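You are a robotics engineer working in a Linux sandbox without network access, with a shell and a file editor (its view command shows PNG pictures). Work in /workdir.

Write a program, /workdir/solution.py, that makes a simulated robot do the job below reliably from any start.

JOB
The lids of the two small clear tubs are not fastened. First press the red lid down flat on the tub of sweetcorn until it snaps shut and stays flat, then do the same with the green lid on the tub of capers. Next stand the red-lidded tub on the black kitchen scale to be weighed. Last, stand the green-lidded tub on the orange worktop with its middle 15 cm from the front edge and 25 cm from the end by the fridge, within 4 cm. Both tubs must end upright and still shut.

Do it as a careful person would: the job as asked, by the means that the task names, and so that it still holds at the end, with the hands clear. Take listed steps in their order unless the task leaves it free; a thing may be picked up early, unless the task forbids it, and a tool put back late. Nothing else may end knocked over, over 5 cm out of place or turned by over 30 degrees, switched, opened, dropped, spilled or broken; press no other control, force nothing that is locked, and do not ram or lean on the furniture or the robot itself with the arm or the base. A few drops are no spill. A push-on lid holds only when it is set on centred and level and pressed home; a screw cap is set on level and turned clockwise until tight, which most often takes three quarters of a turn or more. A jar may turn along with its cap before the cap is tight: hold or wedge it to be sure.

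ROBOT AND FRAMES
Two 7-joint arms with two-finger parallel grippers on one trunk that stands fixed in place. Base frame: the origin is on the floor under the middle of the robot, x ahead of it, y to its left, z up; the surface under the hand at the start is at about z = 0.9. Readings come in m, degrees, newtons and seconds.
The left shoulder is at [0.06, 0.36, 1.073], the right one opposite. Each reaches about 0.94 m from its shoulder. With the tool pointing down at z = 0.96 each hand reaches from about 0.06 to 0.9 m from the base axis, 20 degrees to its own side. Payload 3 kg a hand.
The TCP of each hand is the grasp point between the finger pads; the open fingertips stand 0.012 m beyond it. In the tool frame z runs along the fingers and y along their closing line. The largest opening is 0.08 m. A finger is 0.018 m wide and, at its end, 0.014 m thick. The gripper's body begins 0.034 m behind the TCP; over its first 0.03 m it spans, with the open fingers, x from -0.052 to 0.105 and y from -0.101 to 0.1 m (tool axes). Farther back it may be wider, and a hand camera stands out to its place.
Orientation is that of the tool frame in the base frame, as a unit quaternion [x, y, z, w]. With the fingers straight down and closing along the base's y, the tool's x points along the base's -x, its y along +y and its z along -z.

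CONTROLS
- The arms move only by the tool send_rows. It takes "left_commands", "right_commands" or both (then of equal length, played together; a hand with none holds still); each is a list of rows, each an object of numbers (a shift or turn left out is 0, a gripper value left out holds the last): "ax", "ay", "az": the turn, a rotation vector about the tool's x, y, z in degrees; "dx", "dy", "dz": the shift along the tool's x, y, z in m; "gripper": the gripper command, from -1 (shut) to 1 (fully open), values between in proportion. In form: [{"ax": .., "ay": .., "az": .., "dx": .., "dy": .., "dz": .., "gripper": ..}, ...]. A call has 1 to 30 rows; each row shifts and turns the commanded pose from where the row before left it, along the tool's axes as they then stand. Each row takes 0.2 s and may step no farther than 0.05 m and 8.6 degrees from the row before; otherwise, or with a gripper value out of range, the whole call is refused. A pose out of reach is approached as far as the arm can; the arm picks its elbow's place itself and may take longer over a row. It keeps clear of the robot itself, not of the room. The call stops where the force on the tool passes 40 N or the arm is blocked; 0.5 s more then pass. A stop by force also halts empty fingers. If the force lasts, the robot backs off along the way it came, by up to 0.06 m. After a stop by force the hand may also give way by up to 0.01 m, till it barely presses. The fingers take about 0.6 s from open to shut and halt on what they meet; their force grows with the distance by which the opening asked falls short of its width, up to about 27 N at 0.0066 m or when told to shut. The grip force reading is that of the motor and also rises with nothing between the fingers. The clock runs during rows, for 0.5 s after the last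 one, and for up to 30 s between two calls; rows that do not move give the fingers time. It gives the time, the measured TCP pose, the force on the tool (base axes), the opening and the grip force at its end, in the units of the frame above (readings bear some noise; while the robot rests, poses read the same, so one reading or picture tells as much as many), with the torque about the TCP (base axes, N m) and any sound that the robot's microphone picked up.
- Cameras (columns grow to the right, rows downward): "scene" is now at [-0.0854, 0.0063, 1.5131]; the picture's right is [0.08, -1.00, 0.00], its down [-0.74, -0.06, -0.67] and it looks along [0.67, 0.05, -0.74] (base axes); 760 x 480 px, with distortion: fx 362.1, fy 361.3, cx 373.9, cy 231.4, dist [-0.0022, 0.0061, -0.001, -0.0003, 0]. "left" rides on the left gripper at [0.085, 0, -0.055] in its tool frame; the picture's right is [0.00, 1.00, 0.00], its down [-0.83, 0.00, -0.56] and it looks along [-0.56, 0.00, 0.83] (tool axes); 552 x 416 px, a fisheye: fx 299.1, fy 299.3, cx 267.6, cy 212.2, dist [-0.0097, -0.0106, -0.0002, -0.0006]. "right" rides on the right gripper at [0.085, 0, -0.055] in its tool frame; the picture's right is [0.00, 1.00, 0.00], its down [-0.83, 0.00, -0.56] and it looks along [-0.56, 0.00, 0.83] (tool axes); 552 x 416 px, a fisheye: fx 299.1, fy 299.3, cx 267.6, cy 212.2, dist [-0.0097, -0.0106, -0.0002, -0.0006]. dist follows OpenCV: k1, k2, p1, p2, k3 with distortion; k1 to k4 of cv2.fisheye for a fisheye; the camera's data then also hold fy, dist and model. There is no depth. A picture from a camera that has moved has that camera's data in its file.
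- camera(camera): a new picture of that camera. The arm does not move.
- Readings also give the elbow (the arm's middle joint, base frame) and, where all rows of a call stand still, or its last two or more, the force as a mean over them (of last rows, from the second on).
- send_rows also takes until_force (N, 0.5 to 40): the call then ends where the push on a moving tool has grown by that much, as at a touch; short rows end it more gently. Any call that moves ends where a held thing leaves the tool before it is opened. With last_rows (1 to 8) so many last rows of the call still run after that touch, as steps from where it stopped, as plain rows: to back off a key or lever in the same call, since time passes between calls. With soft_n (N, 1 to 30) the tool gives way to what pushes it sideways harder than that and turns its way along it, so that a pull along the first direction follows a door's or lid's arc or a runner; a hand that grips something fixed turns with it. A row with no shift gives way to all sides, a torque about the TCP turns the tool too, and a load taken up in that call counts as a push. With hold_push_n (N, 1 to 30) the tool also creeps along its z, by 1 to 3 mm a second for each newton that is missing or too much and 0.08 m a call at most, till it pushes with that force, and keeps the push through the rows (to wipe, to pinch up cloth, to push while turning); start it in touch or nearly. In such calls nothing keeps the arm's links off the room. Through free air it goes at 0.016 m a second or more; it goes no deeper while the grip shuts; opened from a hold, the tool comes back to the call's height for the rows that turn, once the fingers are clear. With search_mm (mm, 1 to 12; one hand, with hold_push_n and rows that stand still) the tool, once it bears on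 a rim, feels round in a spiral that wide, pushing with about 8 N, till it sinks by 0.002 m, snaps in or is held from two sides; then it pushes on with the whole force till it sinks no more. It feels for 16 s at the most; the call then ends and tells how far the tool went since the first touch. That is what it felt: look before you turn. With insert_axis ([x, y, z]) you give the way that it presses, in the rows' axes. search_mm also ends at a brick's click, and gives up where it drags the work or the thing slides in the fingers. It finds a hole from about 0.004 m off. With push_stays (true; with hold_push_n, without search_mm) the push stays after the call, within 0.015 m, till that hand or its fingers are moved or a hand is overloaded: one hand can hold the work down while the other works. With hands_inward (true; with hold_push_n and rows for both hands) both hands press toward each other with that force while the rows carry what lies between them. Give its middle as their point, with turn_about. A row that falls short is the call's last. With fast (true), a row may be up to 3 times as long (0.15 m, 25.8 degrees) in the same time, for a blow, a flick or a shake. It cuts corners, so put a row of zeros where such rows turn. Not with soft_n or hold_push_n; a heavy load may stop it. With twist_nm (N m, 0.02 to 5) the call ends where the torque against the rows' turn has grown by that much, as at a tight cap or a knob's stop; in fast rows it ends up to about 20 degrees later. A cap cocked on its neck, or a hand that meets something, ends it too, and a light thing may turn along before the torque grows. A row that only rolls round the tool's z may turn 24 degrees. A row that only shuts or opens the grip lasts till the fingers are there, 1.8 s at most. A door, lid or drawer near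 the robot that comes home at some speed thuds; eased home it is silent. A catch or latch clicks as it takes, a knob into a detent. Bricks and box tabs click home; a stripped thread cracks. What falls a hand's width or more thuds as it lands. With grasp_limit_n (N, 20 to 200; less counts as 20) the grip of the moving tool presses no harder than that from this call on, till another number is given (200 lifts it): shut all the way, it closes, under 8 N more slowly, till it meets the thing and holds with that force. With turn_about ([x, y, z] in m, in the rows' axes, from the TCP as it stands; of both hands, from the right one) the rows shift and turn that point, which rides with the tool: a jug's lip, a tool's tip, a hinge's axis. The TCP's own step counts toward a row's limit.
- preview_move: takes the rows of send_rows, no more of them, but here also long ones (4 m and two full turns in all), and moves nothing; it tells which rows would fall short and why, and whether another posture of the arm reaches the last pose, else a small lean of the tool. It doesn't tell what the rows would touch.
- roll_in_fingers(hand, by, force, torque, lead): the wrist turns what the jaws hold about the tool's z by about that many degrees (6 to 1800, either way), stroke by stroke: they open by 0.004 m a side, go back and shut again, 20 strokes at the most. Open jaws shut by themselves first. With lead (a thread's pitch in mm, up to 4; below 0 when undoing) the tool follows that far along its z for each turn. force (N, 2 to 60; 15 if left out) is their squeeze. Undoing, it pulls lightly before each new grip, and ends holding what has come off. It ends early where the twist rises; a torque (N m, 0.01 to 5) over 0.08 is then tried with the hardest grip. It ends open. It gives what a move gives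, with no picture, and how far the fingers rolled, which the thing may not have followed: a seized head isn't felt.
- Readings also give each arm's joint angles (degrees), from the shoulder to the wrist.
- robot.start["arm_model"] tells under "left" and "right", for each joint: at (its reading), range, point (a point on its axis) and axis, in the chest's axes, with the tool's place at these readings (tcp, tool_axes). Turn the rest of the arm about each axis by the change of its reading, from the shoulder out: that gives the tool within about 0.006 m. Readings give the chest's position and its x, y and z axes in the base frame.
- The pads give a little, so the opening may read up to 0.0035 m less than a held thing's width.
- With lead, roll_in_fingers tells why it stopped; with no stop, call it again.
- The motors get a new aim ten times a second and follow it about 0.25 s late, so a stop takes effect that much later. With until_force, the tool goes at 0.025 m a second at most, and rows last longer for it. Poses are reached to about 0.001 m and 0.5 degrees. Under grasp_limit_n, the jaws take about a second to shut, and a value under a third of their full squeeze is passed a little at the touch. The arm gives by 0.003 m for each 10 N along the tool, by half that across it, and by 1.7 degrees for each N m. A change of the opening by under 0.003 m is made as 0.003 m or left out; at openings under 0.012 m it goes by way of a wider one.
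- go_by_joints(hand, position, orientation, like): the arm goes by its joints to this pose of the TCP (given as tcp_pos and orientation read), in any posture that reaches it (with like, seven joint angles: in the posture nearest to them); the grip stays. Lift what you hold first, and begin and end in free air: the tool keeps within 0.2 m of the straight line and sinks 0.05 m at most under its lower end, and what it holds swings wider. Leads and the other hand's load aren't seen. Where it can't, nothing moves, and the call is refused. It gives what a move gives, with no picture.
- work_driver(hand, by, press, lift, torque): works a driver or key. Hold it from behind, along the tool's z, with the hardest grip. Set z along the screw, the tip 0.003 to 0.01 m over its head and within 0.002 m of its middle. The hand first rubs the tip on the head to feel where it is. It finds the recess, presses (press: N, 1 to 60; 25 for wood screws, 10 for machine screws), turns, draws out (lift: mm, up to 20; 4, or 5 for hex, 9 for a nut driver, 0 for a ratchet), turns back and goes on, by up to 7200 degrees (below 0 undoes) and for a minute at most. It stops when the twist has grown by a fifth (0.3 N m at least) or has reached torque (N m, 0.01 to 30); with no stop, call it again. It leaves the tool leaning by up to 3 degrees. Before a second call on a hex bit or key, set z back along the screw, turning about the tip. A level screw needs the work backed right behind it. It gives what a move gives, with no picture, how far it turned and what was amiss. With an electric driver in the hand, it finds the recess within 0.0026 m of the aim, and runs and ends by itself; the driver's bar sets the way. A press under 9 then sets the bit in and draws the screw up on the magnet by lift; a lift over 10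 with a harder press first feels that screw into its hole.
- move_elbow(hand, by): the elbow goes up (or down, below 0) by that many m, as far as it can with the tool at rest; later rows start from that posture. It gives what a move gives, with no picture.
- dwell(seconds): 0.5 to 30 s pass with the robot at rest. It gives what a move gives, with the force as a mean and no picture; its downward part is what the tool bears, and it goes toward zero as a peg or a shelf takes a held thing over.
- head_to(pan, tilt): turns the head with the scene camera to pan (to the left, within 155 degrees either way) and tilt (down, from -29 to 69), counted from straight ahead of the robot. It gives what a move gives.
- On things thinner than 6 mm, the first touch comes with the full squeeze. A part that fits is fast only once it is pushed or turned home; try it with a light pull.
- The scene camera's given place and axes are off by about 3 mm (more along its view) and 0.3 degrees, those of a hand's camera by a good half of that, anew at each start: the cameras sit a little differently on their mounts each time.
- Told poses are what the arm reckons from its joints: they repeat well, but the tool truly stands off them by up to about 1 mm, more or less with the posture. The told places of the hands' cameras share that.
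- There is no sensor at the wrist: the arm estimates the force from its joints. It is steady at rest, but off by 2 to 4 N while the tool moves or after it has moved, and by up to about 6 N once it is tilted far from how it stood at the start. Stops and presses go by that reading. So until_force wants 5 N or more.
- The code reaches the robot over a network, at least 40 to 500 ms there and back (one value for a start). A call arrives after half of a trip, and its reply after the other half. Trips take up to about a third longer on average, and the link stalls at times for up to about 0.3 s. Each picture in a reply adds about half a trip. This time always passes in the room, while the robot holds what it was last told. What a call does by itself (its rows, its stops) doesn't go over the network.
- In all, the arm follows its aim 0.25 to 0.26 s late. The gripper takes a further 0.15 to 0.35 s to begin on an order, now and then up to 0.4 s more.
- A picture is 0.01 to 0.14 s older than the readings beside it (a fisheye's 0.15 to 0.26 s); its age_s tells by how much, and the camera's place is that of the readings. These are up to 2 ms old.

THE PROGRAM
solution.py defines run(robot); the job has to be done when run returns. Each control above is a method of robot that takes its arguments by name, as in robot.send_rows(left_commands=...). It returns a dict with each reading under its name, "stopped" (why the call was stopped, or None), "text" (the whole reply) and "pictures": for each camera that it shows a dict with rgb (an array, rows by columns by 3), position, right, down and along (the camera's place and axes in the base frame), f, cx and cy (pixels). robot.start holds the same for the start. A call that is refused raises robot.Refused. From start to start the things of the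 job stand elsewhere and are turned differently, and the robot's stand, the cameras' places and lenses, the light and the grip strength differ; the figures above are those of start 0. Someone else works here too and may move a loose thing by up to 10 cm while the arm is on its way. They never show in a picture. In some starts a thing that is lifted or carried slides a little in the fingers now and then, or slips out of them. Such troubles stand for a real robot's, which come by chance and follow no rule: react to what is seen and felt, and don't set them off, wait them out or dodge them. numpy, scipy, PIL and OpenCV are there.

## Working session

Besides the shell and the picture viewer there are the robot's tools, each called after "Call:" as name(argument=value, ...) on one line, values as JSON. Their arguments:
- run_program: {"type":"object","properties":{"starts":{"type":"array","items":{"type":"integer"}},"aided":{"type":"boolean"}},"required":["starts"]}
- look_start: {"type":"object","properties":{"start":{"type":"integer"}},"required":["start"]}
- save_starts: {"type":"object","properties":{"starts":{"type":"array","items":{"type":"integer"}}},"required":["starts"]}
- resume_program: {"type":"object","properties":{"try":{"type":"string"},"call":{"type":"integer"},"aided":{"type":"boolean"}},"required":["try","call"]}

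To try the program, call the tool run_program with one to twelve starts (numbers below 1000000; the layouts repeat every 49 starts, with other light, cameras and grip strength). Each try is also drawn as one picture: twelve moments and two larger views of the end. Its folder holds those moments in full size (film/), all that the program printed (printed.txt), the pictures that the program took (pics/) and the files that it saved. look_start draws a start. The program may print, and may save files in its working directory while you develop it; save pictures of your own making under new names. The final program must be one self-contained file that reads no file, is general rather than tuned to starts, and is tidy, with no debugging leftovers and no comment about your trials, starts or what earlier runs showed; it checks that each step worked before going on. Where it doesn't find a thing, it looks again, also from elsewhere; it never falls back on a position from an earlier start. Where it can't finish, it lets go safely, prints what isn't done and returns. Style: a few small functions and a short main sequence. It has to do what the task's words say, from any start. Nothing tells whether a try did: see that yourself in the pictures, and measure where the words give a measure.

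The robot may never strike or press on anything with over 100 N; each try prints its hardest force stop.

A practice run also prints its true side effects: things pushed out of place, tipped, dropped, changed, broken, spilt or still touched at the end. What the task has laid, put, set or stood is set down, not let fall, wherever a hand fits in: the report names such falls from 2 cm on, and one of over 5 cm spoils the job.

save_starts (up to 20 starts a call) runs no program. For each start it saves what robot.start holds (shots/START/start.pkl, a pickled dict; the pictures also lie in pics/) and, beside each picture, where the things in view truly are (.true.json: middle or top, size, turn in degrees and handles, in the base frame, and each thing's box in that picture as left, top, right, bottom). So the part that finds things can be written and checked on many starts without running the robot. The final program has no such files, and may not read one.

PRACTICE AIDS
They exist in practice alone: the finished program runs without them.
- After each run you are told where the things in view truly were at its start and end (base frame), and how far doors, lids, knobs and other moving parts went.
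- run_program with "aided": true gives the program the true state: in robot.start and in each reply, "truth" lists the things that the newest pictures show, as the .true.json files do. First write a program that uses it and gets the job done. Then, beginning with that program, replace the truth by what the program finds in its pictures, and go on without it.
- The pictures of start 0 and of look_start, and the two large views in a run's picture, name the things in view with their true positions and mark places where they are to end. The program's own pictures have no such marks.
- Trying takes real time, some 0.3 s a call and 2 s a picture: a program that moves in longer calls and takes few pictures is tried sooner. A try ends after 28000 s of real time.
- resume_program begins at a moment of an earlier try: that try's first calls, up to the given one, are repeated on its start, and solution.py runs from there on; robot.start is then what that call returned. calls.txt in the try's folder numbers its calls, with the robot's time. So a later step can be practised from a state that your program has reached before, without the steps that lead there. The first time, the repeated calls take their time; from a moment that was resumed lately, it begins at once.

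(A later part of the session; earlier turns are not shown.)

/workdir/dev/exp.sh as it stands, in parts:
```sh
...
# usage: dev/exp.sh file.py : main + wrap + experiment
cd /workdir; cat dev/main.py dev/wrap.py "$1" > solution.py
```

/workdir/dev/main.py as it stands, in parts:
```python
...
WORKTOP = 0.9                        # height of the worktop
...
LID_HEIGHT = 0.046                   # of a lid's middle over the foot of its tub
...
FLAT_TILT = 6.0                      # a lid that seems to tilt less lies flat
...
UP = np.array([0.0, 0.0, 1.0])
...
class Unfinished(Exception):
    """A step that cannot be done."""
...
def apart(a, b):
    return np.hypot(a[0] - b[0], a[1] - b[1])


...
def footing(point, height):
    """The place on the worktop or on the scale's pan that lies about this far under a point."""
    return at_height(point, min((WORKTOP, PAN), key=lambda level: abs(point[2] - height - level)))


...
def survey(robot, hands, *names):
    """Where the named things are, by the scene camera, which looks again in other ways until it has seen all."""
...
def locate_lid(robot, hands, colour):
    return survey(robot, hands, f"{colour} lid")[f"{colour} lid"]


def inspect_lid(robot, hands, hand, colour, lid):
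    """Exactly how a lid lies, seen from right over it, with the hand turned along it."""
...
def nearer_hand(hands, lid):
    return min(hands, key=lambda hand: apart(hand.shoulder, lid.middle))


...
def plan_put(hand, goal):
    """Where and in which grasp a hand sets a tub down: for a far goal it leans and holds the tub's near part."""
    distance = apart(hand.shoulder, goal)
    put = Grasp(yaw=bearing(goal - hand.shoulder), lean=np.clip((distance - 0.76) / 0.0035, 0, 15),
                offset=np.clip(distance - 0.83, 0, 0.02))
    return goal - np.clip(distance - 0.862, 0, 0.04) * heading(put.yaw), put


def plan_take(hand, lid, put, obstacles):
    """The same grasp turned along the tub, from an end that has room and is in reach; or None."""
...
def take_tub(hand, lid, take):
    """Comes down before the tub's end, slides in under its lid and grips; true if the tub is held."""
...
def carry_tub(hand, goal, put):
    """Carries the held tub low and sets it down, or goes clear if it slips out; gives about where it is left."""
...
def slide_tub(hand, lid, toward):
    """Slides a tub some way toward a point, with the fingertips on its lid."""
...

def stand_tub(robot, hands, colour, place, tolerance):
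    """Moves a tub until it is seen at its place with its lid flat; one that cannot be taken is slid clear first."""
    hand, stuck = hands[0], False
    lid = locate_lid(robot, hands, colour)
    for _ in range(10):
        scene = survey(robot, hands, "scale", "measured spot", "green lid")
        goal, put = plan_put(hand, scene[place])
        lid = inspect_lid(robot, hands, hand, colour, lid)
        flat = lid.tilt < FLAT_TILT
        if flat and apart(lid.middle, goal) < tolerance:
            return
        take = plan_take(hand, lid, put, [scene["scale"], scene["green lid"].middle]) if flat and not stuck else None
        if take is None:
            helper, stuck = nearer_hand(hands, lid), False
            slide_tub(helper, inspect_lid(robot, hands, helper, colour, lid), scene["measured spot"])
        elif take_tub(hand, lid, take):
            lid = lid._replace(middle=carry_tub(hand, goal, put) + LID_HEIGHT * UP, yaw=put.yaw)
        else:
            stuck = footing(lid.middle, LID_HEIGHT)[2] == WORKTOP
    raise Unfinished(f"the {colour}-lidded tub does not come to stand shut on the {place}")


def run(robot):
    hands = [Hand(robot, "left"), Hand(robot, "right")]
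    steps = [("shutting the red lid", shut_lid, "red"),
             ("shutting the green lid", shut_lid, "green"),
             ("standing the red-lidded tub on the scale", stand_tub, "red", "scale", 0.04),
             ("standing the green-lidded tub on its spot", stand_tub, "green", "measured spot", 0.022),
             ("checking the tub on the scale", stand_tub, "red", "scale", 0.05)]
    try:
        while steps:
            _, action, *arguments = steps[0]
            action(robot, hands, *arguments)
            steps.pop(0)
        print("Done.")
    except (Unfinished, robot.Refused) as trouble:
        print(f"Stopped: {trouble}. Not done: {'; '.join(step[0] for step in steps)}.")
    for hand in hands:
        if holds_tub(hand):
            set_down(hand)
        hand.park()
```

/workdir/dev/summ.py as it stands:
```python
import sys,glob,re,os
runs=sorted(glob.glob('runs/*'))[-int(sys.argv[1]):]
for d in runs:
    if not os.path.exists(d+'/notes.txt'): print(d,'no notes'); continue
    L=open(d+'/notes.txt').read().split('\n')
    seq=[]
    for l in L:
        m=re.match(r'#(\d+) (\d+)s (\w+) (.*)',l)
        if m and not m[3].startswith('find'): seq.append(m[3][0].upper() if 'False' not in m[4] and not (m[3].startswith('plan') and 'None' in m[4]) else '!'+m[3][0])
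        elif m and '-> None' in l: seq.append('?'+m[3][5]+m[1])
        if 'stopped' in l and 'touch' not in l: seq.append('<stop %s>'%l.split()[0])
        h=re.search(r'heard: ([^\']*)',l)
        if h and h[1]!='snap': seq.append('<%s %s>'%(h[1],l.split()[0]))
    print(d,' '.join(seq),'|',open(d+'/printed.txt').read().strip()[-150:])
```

Call:
run_program(starts=[49,52,55,58,61,62], aided=true)

```text
start 49: the program ran to its end; ended at 228 s after 138 calls; force stops 0; side effects: none; picture: runs/023_start49/film.png
truly, at the start (base frame, m): sweetcorn tub middle [0.505, 0.09, 0.922], turned 1.0 degrees; capers tub middle [0.53, -0.12, 0.922], turned -90.0 degrees; kitchen scale pan top [0.768, 0.04, 0.918], turned -90.0 degrees; left end of the worktop top [0.76, 0.22, 0.9], turned -90.0 degrees; lid middle [0.527, -0.127, 0.952], turned -89.0 degrees; kitchen scale tare button middle [0.664, -0.015, 0.919], slid to -0.0 (shut 0.0, open 0.002); slice of bread middle [0.709, 0.26, 0.913]; teaspoon middle [0.69, -0.095, 0.907], turned -2.0 degrees; side plate middle [0.71, 0.26, 0.91], turned -90.0 degrees; lid middle [0.512, 0.087, 0.952], turned 2.0 degrees; gherkin piece middle [0.684, -0.287, 0.931], turned 54.0 degrees; gherkin piece middle [0.672, -0.294, 0.927], turned 126.0 degrees; gherkin piece middle [0.697, -0.288, 0.93], turned 23.0 degrees; gherkin piece middle [0.689, -0.3, 0.928], turned -69.0 degrees; gherkin piece middle [0.679, -0.309, 0.929], turned -108.0 degrees; gherkin piece middle [0.703, -0.298, 0.927], turned 21.0 degrees
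truly, at the end (base frame, m): sweetcorn tub middle [0.771, 0.037, 0.94], turned -25.0 degrees; capers tub middle [0.503, 0.29, 0.922], turned -9.0 degrees; kitchen scale pan top [0.768, 0.04, 0.918], turned -90.0 degrees; left end of the worktop top [0.76, 0.22, 0.9], turned -90.0 degrees; lid middle [0.503, 0.29, 0.943], turned -9.0 degrees; anchovy fillet middle [0.651, -0.375, 0.913], turned -97.0 degrees; anchovy fillet middle [0.665, -0.39, 0.912], turned -91.0 degrees; gherkin piece middle [0.677, -0.329, 0.929], turned -19.0 degrees; gherkin piece middle [0.668, -0.321, 0.922], turned -56.0 degrees; anchovy fillet middle [0.674, -0.374, 0.914], turned -90.0 degrees; gherkin piece middle [0.681, -0.321, 0.928], turned -129.0 degrees; gherkin piece middle [0.679, -0.309, 0.929], turned -108.0 degrees; olive middle [0.679, -0.491, 0.927], turned -82.0 degrees; gherkin piece middle [0.672, -0.294, 0.927], turned 126.0 degrees; olive middle [0.689, -0.471, 0.926], turned -11.0 degrees; anchovy fillet middle [0.679, -0.391, 0.912], turned -93.0 degrees
truly, parts that move: kitchen scale tare button slides from 0 (shut) to 2 (open) mm: -0 at the start, -0 to -0 on the way, -0 at the end; top left unit drawer slides from 0 (shut) to 475 (open) mm: 0 at the start, 0 to 0 on the way, 0 at the end; dial turns from 0 (shut) to 355 (open) degrees: 0 at the start, 0 to 0 on the way, 0 at the end; toaster browning dial turns from 0 (shut) to 250 (open) degrees: 100 at the start, 100 to 100 on the way, 100 at the end; second left unit drawer slides from 0 (shut) to 475 (open) mm: 0 at the start, 0 to 0 on the way, 0 at the end
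Done.

start 52: the program ran to its end; ended at 244 s after 138 calls; force stops 0; side effects: none; picture: runs/023_start52/film.png
truly, at the start (base frame, m): sweetcorn tub middle [0.641, 0.085, 0.922], turned 30.0 degrees; capers tub middle [0.63, -0.12, 0.922], turned -90.0 degrees; kitchen scale pan top [0.868, 0.04, 0.918], turned -90.0 degrees; left end of the worktop top [0.86, 0.22, 0.9], turned -90.0 degrees; lid middle [0.627, -0.127, 0.952], turned -89.0 degrees; lid middle [0.648, 0.086, 0.952], turned 31.0 degrees; slice of bread middle [0.809, 0.259, 0.913]; side plate middle [0.81, 0.26, 0.91], turned -90.0 degrees; gherkin piece middle [0.784, -0.287, 0.931], turned 54.0 degrees; gherkin piece middle [0.779, -0.309, 0.929], turned -108.0 degrees; gherkin piece middle [0.777, -0.329, 0.929], turned -19.0 degrees; gherkin piece middle [0.797, -0.288, 0.93], turned 23.0 degrees; gherkin bowl middle [0.785, -0.307, 0.92], turned -90.0 degrees; gherkin piece middle [0.795, -0.319, 0.926], turned -119.0 degrees; gherkin piece middle [0.804, -0.319, 0.932], turned -114.0 degrees; top left unit drawer middle [0.693, 0.3, 0.78], slid to 0.0 (shut 0.0, open 0.475)
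truly, at the end (base frame, m): sweetcorn tub middle [0.868, 0.042, 0.94], turned 158.0 degrees; capers tub middle [0.609, 0.298, 0.922], turned -7.0 degrees; kitchen scale pan top [0.868, 0.04, 0.918], turned -90.0 degrees; left end of the worktop top [0.86, 0.22, 0.9], turned -90.0 degrees; lid middle [0.609, 0.298, 0.943], turned -7.0 degrees; anchovy fillet middle [0.765, -0.391, 0.912], turned -91.0 degrees; gherkin piece middle [0.768, -0.321, 0.922], turned -56.0 degrees; gherkin piece middle [0.777, -0.329, 0.929], turned -19.0 degrees; anchovy fillet middle [0.774, -0.374, 0.914], turned -90.0 degrees; gherkin piece middle [0.779, -0.309, 0.929], turned -108.0 degrees; olive middle [0.779, -0.491, 0.927], turned -82.0 degrees; anchovy dish middle [0.779, -0.385, 0.911], turned -90.0 degrees; anchovy fillet middle [0.779, -0.391, 0.912], turned -93.0 degrees; olive middle [0.789, -0.472, 0.926], turned -11.0 degrees; anchovy fillet middle [0.783, -0.382, 0.913], turned -88.0 degrees; anchovy fillet middle [0.784, -0.394, 0.914], turned -90.0 degrees
truly, parts that move: top left unit drawer slides from 0 (shut) to 475 (open) mm: 0 at the start, 0 to 0 on the way, 0 at the end; kitchen scale tare button slides from 0 (shut) to 2 (open) mm: -0 at the start, -0 to -0 on the way, -0 at the end; toaster browning dial turns from 0 (shut) to 250 (open) degrees: 100 at the start, 100 to 100 on the way, 100 at the end; toaster cancel button slides from 0 (shut) to 2 (open) mm: -0 at the start, -0 to -0 on the way, -0 at the end; second left unit drawer slides from 0 (shut) to 475 (open) mm: 0 at the start, 0 to 0 on the way, 0 at the end; toaster lever slides from 0 (shut) to 76 (open) mm: -0 at the start, -0 to -0 on the way, -0 at the end; dial turns from 0 (shut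) to 355 (open) degrees: 0 at the start, 0 to 0 on the way, 0 at the end
Done.

start 55: the program ran to its end; ended at 345 s after 175 calls; force stops 0; side effects: none; picture: runs/023_start55/film.png
truly, at the start (base frame, m): sweetcorn tub middle [0.573, 0.096, 0.922], turned 149.0 degrees; capers tub middle [0.58, -0.12, 0.922], turned -90.0 degrees; kitchen scale pan top [0.818, 0.04, 0.918], turned -90.0 degrees; left end of the worktop top [0.81, 0.22, 0.9], turned -90.0 degrees; lid middle [0.577, -0.127, 0.952], turned -89.0 degrees; gherkin piece middle [0.734, -0.287, 0.931], turned 54.0 degrees; gherkin piece middle [0.722, -0.294, 0.927], turned 126.0 degrees; gherkin piece middle [0.729, -0.309, 0.929], turned -108.0 degrees; gherkin piece middle [0.747, -0.288, 0.93], turned 23.0 degrees; gherkin piece middle [0.739, -0.3, 0.928], turned -69.0 degrees; gherkin piece middle [0.718, -0.321, 0.922], turned -56.0 degrees; gherkin piece middle [0.727, -0.329, 0.929], turned -19.0 degrees; gherkin piece middle [0.724, -0.309, 0.919], turned -96.0 degrees; chilli sauce dish middle [0.792, -0.306, 0.957], turned -90.0 degrees; gherkin piece middle [0.755, -0.306, 0.931], turned -159.0 degrees; gherkin piece middle [0.753, -0.298, 0.927], turned 21.0 degrees
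truly, at the end (base frame, m): sweetcorn tub middle [0.811, 0.046, 0.94], turned 157.0 degrees; capers tub middle [0.551, 0.297, 0.922], turned -8.0 degrees; kitchen scale pan top [0.818, 0.04, 0.918], turned -90.0 degrees; left end of the worktop top [0.81, 0.22, 0.9], turned -90.0 degrees; lid middle [0.551, 0.297, 0.943], turned -8.0 degrees; anchovy fillet middle [0.715, -0.39, 0.912], turned -91.0 degrees; gherkin piece middle [0.718, -0.321, 0.922], turned -56.0 degrees; gherkin piece middle [0.727, -0.329, 0.929], turned -19.0 degrees; anchovy fillet middle [0.724, -0.374, 0.914], turned -90.0 degrees; gherkin piece middle [0.729, -0.309, 0.929], turned -108.0 degrees; olive middle [0.729, -0.491, 0.927], turned -82.0 degrees; anchovy dish middle [0.729, -0.385, 0.911], turned -90.0 degrees; olive middle [0.739, -0.471, 0.926], turned -11.0 degrees; anchovy fillet middle [0.729, -0.391, 0.912], turned -93.0 degrees; anchovy fillet middle [0.733, -0.381, 0.913], turned -88.0 degrees; anchovy fillet middle [0.734, -0.394, 0.914], turned -90.0 degrees
truly, parts that move: kitchen scale tare button slides from 0 (shut) to 2 (open) mm: -0 at the start, -0 to -0 on the way, -0 at the end; top left unit drawer slides from 0 (shut) to 475 (open) mm: 0 at the start, 0 to 0 on the way, 0 at the end; second left unit drawer slides from 0 (shut) to 475 (open) mm: 0 at the start, 0 to 0 on the way, 0 at the end; toaster browning dial turns from 0 (shut) to 250 (open) degrees: 100 at the start, 100 to 100 on the way, 100 at the end; dial turns from 0 (shut) to 355 (open) degrees: 0 at the start, 0 to 0 on the way, 0 at the end
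Done.

start 58: the program ran to its end; ended at 245 s after 142 calls; force stops 0; side effects: none; picture: runs/023_start58/film.png
truly, at the start (base frame, m): sweetcorn tub middle [0.544, 0.083, 0.922], turned 164.0 degrees; capers tub middle [0.55, -0.111, 0.922], turned 175.0 degrees; kitchen scale pan top [0.818, 0.04, 0.918], turned -90.0 degrees; left end of the worktop top [0.81, 0.22, 0.9], turned -90.0 degrees; lid middle [0.544, -0.108, 0.952], turned 176.0 degrees; lid middle [0.538, 0.087, 0.952], turned 165.0 degrees; kitchen scale tare button middle [0.714, -0.015, 0.919], slid to -0.0 (shut 0.0, open 0.002); slice of bread middle [0.759, 0.259, 0.913]; side plate middle [0.76, 0.26, 0.91], turned -90.0 degrees; teaspoon middle [0.74, -0.095, 0.907], turned -2.0 degrees; gherkin piece middle [0.734, -0.287, 0.931], turned 54.0 degrees; gherkin piece middle [0.729, -0.309, 0.929], turned -108.0 degrees; gherkin piece middle [0.747, -0.288, 0.93], turned 23.0 degrees; top left unit drawer middle [0.643, 0.3, 0.78], slid to 0.0 (shut 0.0, open 0.475); gherkin bowl middle [0.735, -0.307, 0.92], turned -90.0 degrees; gherkin piece middle [0.745, -0.319, 0.926], turned -119.0 degrees
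truly, at the end (base frame, m): sweetcorn tub middle [0.802, 0.042, 0.94], turned 158.0 degrees; capers tub middle [0.539, 0.294, 0.922], turned 173.0 degrees; kitchen scale pan top [0.818, 0.04, 0.918], turned -90.0 degrees; left end of the worktop top [0.81, 0.22, 0.9], turned -90.0 degrees; lid middle [0.539, 0.294, 0.943], turned 173.0 degrees; anchovy fillet middle [0.715, -0.391, 0.912], turned -91.0 degrees; gherkin piece middle [0.718, -0.321, 0.922], turned -56.0 degrees; gherkin piece middle [0.727, -0.329, 0.929], turned -19.0 degrees; anchovy fillet middle [0.724, -0.374, 0.914], turned -90.0 degrees; gherkin piece middle [0.729, -0.309, 0.929], turned -108.0 degrees; olive middle [0.729, -0.491, 0.927], turned -82.0 degrees; olive middle [0.739, -0.472, 0.926], turned -11.0 degrees; anchovy dish middle [0.729, -0.385, 0.911], turned -90.0 degrees; anchovy fillet middle [0.729, -0.391, 0.912], turned -93.0 degrees; anchovy fillet middle [0.733, -0.382, 0.913], turned -88.0 degrees; anchovy fillet middle [0.734, -0.394, 0.914], turned -90.0 degrees
truly, parts that move: kitchen scale tare button slides from 0 (shut) to 2 (open) mm: -0 at the start, -0 to -0 on the way, -0 at the end; top left unit drawer slides from 0 (shut) to 475 (open) mm: 0 at the start, 0 to 0 on the way, 0 at the end; second left unit drawer slides from 0 (shut) to 475 (open) mm: 0 at the start, 0 to 0 on the way, 0 at the end; toaster browning dial turns from 0 (shut) to 250 (open) degrees: 100 at the start, 100 to 100 on the way, 100 at the end; dial turns from 0 (shut) to 355 (open) degrees: 0 at the start, 0 to 0 on the way, 0 at the end; toaster lever slides from 0 (shut) to 76 (open) mm: -0 at the start, -0 to -0 on the way, -0 at the end; toaster cancel button slides from 0 (shut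) to 2 (open) mm: -0 at the start, -0 to -0 on the way, -0 at the end
Done.

start 61: the program ran to its end; ended at 213 s after 135 calls; force stops 0; side effects: none; picture: runs/023_start61/film.png
truly, at the start (base frame, m): sweetcorn tub middle [0.597, 0.092, 0.922], turned 177.0 degrees; capers tub middle [0.63, -0.12, 0.922], turned -90.0 degrees; kitchen scale pan top [0.868, 0.04, 0.918], turned -90.0 degrees; left end of the worktop top [0.86, 0.22, 0.9], turned -90.0 degrees; lid middle [0.627, -0.127, 0.952], turned -89.0 degrees; lid middle [0.59, 0.095, 0.952], turned 178.0 degrees; kitchen scale tare button middle [0.764, -0.015, 0.919], slid to -0.0 (shut 0.0, open 0.002); gherkin piece middle [0.784, -0.287, 0.931], turned 54.0 degrees; gherkin piece middle [0.779, -0.309, 0.929], turned -108.0 degrees; gherkin piece middle [0.797, -0.288, 0.93], turned 23.0 degrees; teaspoon middle [0.79, -0.095, 0.907], turned -2.0 degrees; gherkin piece middle [0.777, -0.329, 0.929], turned -19.0 degrees; gherkin bowl middle [0.785, -0.307, 0.92], turned -90.0 degrees; gherkin piece middle [0.795, -0.319, 0.926], turned -119.0 degrees; slice of bread middle [0.809, 0.259, 0.913]; gherkin piece middle [0.804, -0.319, 0.932], turned -114.0 degrees
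truly, at the end (base frame, m): sweetcorn tub middle [0.867, 0.034, 0.94], turned 159.0 degrees; capers tub middle [0.601, 0.29, 0.922], turned -7.0 degrees; kitchen scale pan top [0.868, 0.04, 0.918], turned -90.0 degrees; left end of the worktop top [0.86, 0.22, 0.9], turned -90.0 degrees; lid middle [0.601, 0.29, 0.943], turned -7.0 degrees; anchovy fillet middle [0.765, -0.391, 0.912], turned -91.0 degrees; gherkin piece middle [0.768, -0.321, 0.922], turned -56.0 degrees; gherkin piece middle [0.777, -0.329, 0.929], turned -19.0 degrees; anchovy fillet middle [0.774, -0.374, 0.914], turned -90.0 degrees; gherkin piece middle [0.779, -0.309, 0.929], turned -108.0 degrees; olive middle [0.779, -0.491, 0.927], turned -82.0 degrees; anchovy dish middle [0.779, -0.385, 0.911], turned -90.0 degrees; anchovy fillet middle [0.779, -0.391, 0.912], turned -93.0 degrees; olive middle [0.789, -0.472, 0.926], turned -11.0 degrees; anchovy fillet middle [0.783, -0.382, 0.913], turned -88.0 degrees; anchovy fillet middle [0.784, -0.394, 0.914], turned -90.0 degrees
truly, parts that move: kitchen scale tare button slides from 0 (shut) to 2 (open) mm: -0 at the start, -0 to -0 on the way, -0 at the end; top left unit drawer slides from 0 (shut) to 475 (open) mm: 0 at the start, 0 to 0 on the way, 0 at the end; second left unit drawer slides from 0 (shut) to 475 (open) mm: 0 at the start, 0 to 0 on the way, 0 at the end; toaster browning dial turns from 0 (shut) to 250 (open) degrees: 100 at the start, 100 to 100 on the way, 100 at the end; dial turns from 0 (shut) to 355 (open) degrees: 0 at the start, 0 to 0 on the way, 0 at the end; toaster cancel button slides from 0 (shut) to 2 (open) mm: -0 at the start, -0 to -0 on the way, -0 at the end; toaster lever slides from 0 (shut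) to 76 (open) mm: -0 at the start, -0 to -0 on the way, -0 at the end
Done.

start 62: the program ran to its end; ended at 286 s after 145 calls; force stops 0; side effects: none; picture: runs/023_start62/film.png
truly, at the start (base frame, m): sweetcorn tub middle [0.513, 0.084, 0.922], turned -170.0 degrees; capers tub middle [0.534, -0.125, 0.922], turned 103.0 degrees; kitchen scale pan top [0.768, 0.04, 0.918], turned -90.0 degrees; left end of the worktop top [0.76, 0.22, 0.9], turned -90.0 degrees; lid middle [0.535, -0.118, 0.952], turned 104.0 degrees; lid middle [0.506, 0.086, 0.952], turned -169.0 degrees; gherkin piece middle [0.672, -0.294, 0.927], turned 126.0 degrees; gherkin piece middle [0.684, -0.287, 0.931], turned 54.0 degrees; gherkin piece middle [0.679, -0.309, 0.929], turned -108.0 degrees; gherkin piece middle [0.697, -0.288, 0.93], turned 23.0 degrees; gherkin piece middle [0.689, -0.3, 0.928], turned -69.0 degrees; gherkin piece middle [0.677, -0.329, 0.929], turned -19.0 degrees; gherkin bowl middle [0.685, -0.307, 0.92], turned -90.0 degrees; gherkin piece middle [0.705, -0.306, 0.931], turned -159.0 degrees; gherkin piece middle [0.695, -0.319, 0.926], turned -119.0 degrees; gherkin piece middle [0.704, -0.319, 0.932], turned -114.0 degrees
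truly, at the end (base frame, m): sweetcorn tub middle [0.761, 0.038, 0.94], turned 155.0 degrees; capers tub middle [0.499, 0.296, 0.922], turned 172.0 degrees; kitchen scale pan top [0.768, 0.04, 0.918], turned -90.0 degrees; left end of the worktop top [0.76, 0.22, 0.9], turned -90.0 degrees; lid middle [0.499, 0.296, 0.943], turned 171.0 degrees; anchovy fillet middle [0.651, -0.375, 0.913], turned -97.0 degrees; anchovy fillet middle [0.665, -0.391, 0.912], turned -91.0 degrees; gherkin piece middle [0.677, -0.329, 0.929], turned -19.0 degrees; gherkin piece middle [0.668, -0.321, 0.922], turned -56.0 degrees; anchovy fillet middle [0.674, -0.374, 0.914], turned -90.0 degrees; gherkin piece middle [0.681, -0.322, 0.928], turned -129.0 degrees; gherkin piece middle [0.679, -0.309, 0.929], turned -108.0 degrees; olive middle [0.679, -0.491, 0.927], turned -82.0 degrees; gherkin piece middle [0.672, -0.294, 0.927], turned 126.0 degrees; olive middle [0.689, -0.472, 0.926], turned -11.0 degrees; anchovy fillet middle [0.679, -0.391, 0.912], turned -93.0 degrees
truly, parts that move: kitchen scale tare button slides from 0 (shut) to 2 (open) mm: -0 at the start, -0 to -0 on the way, -0 at the end; top left unit drawer slides from 0 (shut) to 475 (open) mm: 0 at the start, 0 to 0 on the way, 0 at the end; toaster browning dial turns from 0 (shut) to 250 (open) degrees: 100 at the start, 100 to 100 on the way, 100 at the end; second left unit drawer slides from 0 (shut) to 475 (open) mm: 0 at the start, 0 to 0 on the way, 0 at the end; dial turns from 0 (shut) to 355 (open) degrees: 0 at the start, 0 to 0 on the way, 0 at the end
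Done.
```

```bash
cd /workdir && python dev/summ.py 6; grep -h INJECT runs/023_start*/notes.txt | cut -c1-90; python dev/summ.py 14 | head -6 >/dev/null; for s in 51 54 57 60 66; do echo == $s; grep -A8 "INJECT take" runs/019_start$s/notes.txt | cut -c1-110 | head -6; done
```

```text
runs/023_start49 N I P P N I P P P T I C P T C P T C | Done.
runs/023_start52 N I P P N I P P P T I C P T C P T C | Done.
runs/023_start55 N I P P N I P P P T I C S !p S P T C P T C | Done.
runs/023_start58 N I P P N I P P P T I C P T C P T C | Done.
runs/023_start61 N I P N I P P P T I C P T C P T C | Done.
runs/023_start62 N I P P N I P P P T I C P T C P T C | Done.
#14 21s INJECT press_lid off by [70, -52, 0] (lid yaw 2)
#42 63s INJECT press_lid off by [-22, 96, 0] (lid yaw 91)
#70 108s INJECT goal off by [67, 24, 0]
#14 21s INJECT press_lid off by [-59, 32, 0] (lid yaw 32)
#42 65s INJECT press_lid off by [-42, 72, 0] (lid yaw 91)
#70 114s INJECT goal off by [-11, -54, 0]
#14 25s INJECT press_lid off by [30, 20, 0] (lid yaw 150)
#45 81s INJECT press_lid off by [66, -9, 0] (lid yaw 91)
#73 133s INJECT goal off by [-9, -89, 0]
#14 22s INJECT press_lid off by [-48, -6, 0] (lid yaw 165)
#45 72s INJECT press_lid off by [36, 82, 0] (lid yaw 176)
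#74 120s INJECT goal off by [33, 69, 0]
#14 19s INJECT press_lid off by [12, 36, 0] (lid yaw 178)
#36 52s INJECT press_lid off by [23, -49, 0] (lid yaw 91)
#67 98s INJECT goal off by [35, 46, 0]
#14 24s INJECT press_lid off by [46, -8, 0] (lid yaw 11)
#45 84s INJECT press_lid off by [31, -7, 0] (lid yaw 104)
#77 150s INJECT goal off by [-52, 41, 0]
== 51
#60 87s INJECT take_tub off by [78, -41, 0] (lid yaw 9)
    #61 89s l [605.3, 40.3, 995.7] F[0, 0, 0] gap80 E[203, 293, 1359]  :: cap [601, -120, 922] y-159 t0 | kit 
    #62 92s l [605.6, 40.9, 962.2] F[1, 1, 2] gap80 E[217, 289, 1350] ['stopped in row 9 (left hand): touch'] 
    #63 93s l [606.0, 40.2, 1019.7] F[0, 0, 0] gap80 E[195, 295, 1363]  :: cap [601, -120, 922] y-159 t0 | kit
#63 93s take_tub -> False 
    #64 96s l [451.0, 400.8, 1199.7] F[0, -1, 0] gap80 E[-29, 372, 1387]  :: cap [601, -120, 922] y-159 t0 | k
== 54
#67 97s INJECT take_tub off by [72, 35, 0] (lid yaw 13)
    #68 99s l [564.2, 103.4, 994.6] F[0, 0, 0] gap80 E[153, 316, 1383]  :: cap [551, -111, 922] y-173 t0 | kit
    #69 101s l [564.0, 104.0, 965.6] F[1, 1, 1] gap80 E[169, 313, 1377] ['stopped in row 8 (left hand): touch'
    #70 102s l [563.3, 103.1, 1019.3] F[2, 1, -2] gap80 E[141, 318, 1387]  :: cap [551, -111, 922] y-173 t0 | 
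#70 102s take_tub -> False 
    #71 105s l [450.1, 399.6, 1201.4] F[2, -2, 0] gap80 E[-30, 378, 1387]  :: cap [551, -111, 922] y-173 t0 | 
== 57
#65 106s INJECT take_tub off by [-30, -33, 0] (lid yaw 169)
    #66 109s l [502.5, 118.9, 994.5] F[0, 2, 1] gap80 E[98, 329, 1396]  :: cap [554, -84, 922] y-148 t0 | kit 
    #67 112s l [502.6, 117.2, 925.8] F[0, 2, 3] gap80 E[147, 317, 1385]  :: cap [554, -84, 922] y-148 t0 | kit
    #68 116s l [581.8, 103.1, 924.7] F[-4, 1, 0] gap80 E[204, 306, 1361]  :: cap [554, -84, 922] y-148 t0 | ki
    #69 118s l [581.9, 103.4, 924.9] F[-1, 0, 1] gap0 E[203, 306, 1361]  :: cap [554, -84, 922] y-148 t0 | kit
    #70 120s l [581.7, 103.4, 924.8] F[-1, 0, 1] gap80 E[203, 306, 1361]  :: cap [554, -84, 922] y-148 t0 | ki
== 60
#67 122s INJECT take_tub off by [16, -46, 0] (lid yaw 91)
    #68 125s l [644.7, 141.7, 995.0] F[2, 2, 2] gap80 E[219, 322, 1356]  :: cap [632, -90, 922] y-5 t0 | kit [
    #69 127s l [644.7, 142.2, 965.2] F[2, 0, 1] gap80 E[231, 320, 1348] ['stopped in row 8 (left hand): touch'
    #70 128s l [643.9, 142.0, 1020.2] F[1, 0, -1] gap80 E[209, 324, 1361]  :: cap [632, -90, 922] y-5 t0 | kit
#70 128s take_tub -> False 
    #71 132s l [450.0, 400.1, 1200.2] F[2, 0, -1] gap80 E[-26, 344, 1388]  :: cap [632, -90, 922] y-5 t0 | kit
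== 66
#67 97s INJECT take_tub off by [8, 36, 0] (lid yaw 1)
    #68 98s l [479.4, 78.5, 994.6] F[1, -1, 1] gap80 E[93, 322, 1396]  :: cap [570, -187, 922] y48 t0 | kit [8
    #69 101s l [479.7, 80.4, 925.9] F[1, 0, 2] gap80 E[143, 311, 1385]  :: cap [570, -187, 922] y48 t0 | kit [
    #70 105s l [555.6, 80.5, 925.5] F[0, 0, 1] gap80 E[194, 305, 1366]  :: cap [570, -187, 922] y48 t0 | kit [
    #71 109s l [555.6, 80.5, 925.5] F[0, 0, 1] gap0 E[194, 305, 1366]  :: cap [570, -187, 922] y48 t0 | kit [8
    #72 111s l [555.6, 80.5, 925.5] F[0, 0, 1] gap80 E[194, 305, 1366]  :: cap [570, -187, 922] y48 t0 | kit [
```

```bash
cd /workdir && python - <<'P'
s=open('dev/main.py').read()
old=s[s.index('def stand_tub'):s.index('def run(robot)')]
new='''def stand_tub(robot, hands, colour, place, tolerance):
    """Moves a tub until it is seen at its place with its lid flat; one that cannot be taken is slid clear first."""
    hand, missed_at = hands[0], None
    lid = locate_lid(robot, hands, colour)
    for _ in range(10):
        scene = survey(robot, hands, "scale", "measured spot", "green lid")
        goal, put = plan_put(hand, scene[place])
        lid = inspect_lid(robot, hands, hand, colour, lid)
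        flat = lid.tilt < FLAT_TILT
        if flat and apart(lid.middle, goal) < tolerance:
            return
        stuck = missed_at is not None and apart(lid.middle, missed_at) < 0.02
        take = plan_take(hand, lid, put, [scene["scale"], scene["green lid"].middle]) if flat and not stuck else None
        missed_at = None
        if take is None:
            helper = nearer_hand(hands, lid)
            slide_tub(helper, inspect_lid(robot, hands, helper, colour, lid), scene["measured spot"])
        elif take_tub(hand, lid, take):
            lid = lid._replace(middle=carry_tub(hand, goal, put) + LID_HEIGHT * UP, yaw=put.yaw)
        elif footing(lid.middle, LID_HEIGHT)[2] == WORKTOP:
            missed_at = lid.middle
    raise Unfinished(f"the {colour}-lidded tub does not come to stand shut on the {place}")


'''
open('dev/main.py','w').write(s.replace(old,new))
P
cp dev/main.py solution.py; python -m pyflakes solution.py 2>&1 | head; python -c "import solution"; wc -l solution.py; awk 'length>120' solution.py; md5sum solution.py
```

```text
python3.13: No module named pyflakes
577 solution.py
e85e31c20e02bd106b8a3dc57f41af54  solution.py
```

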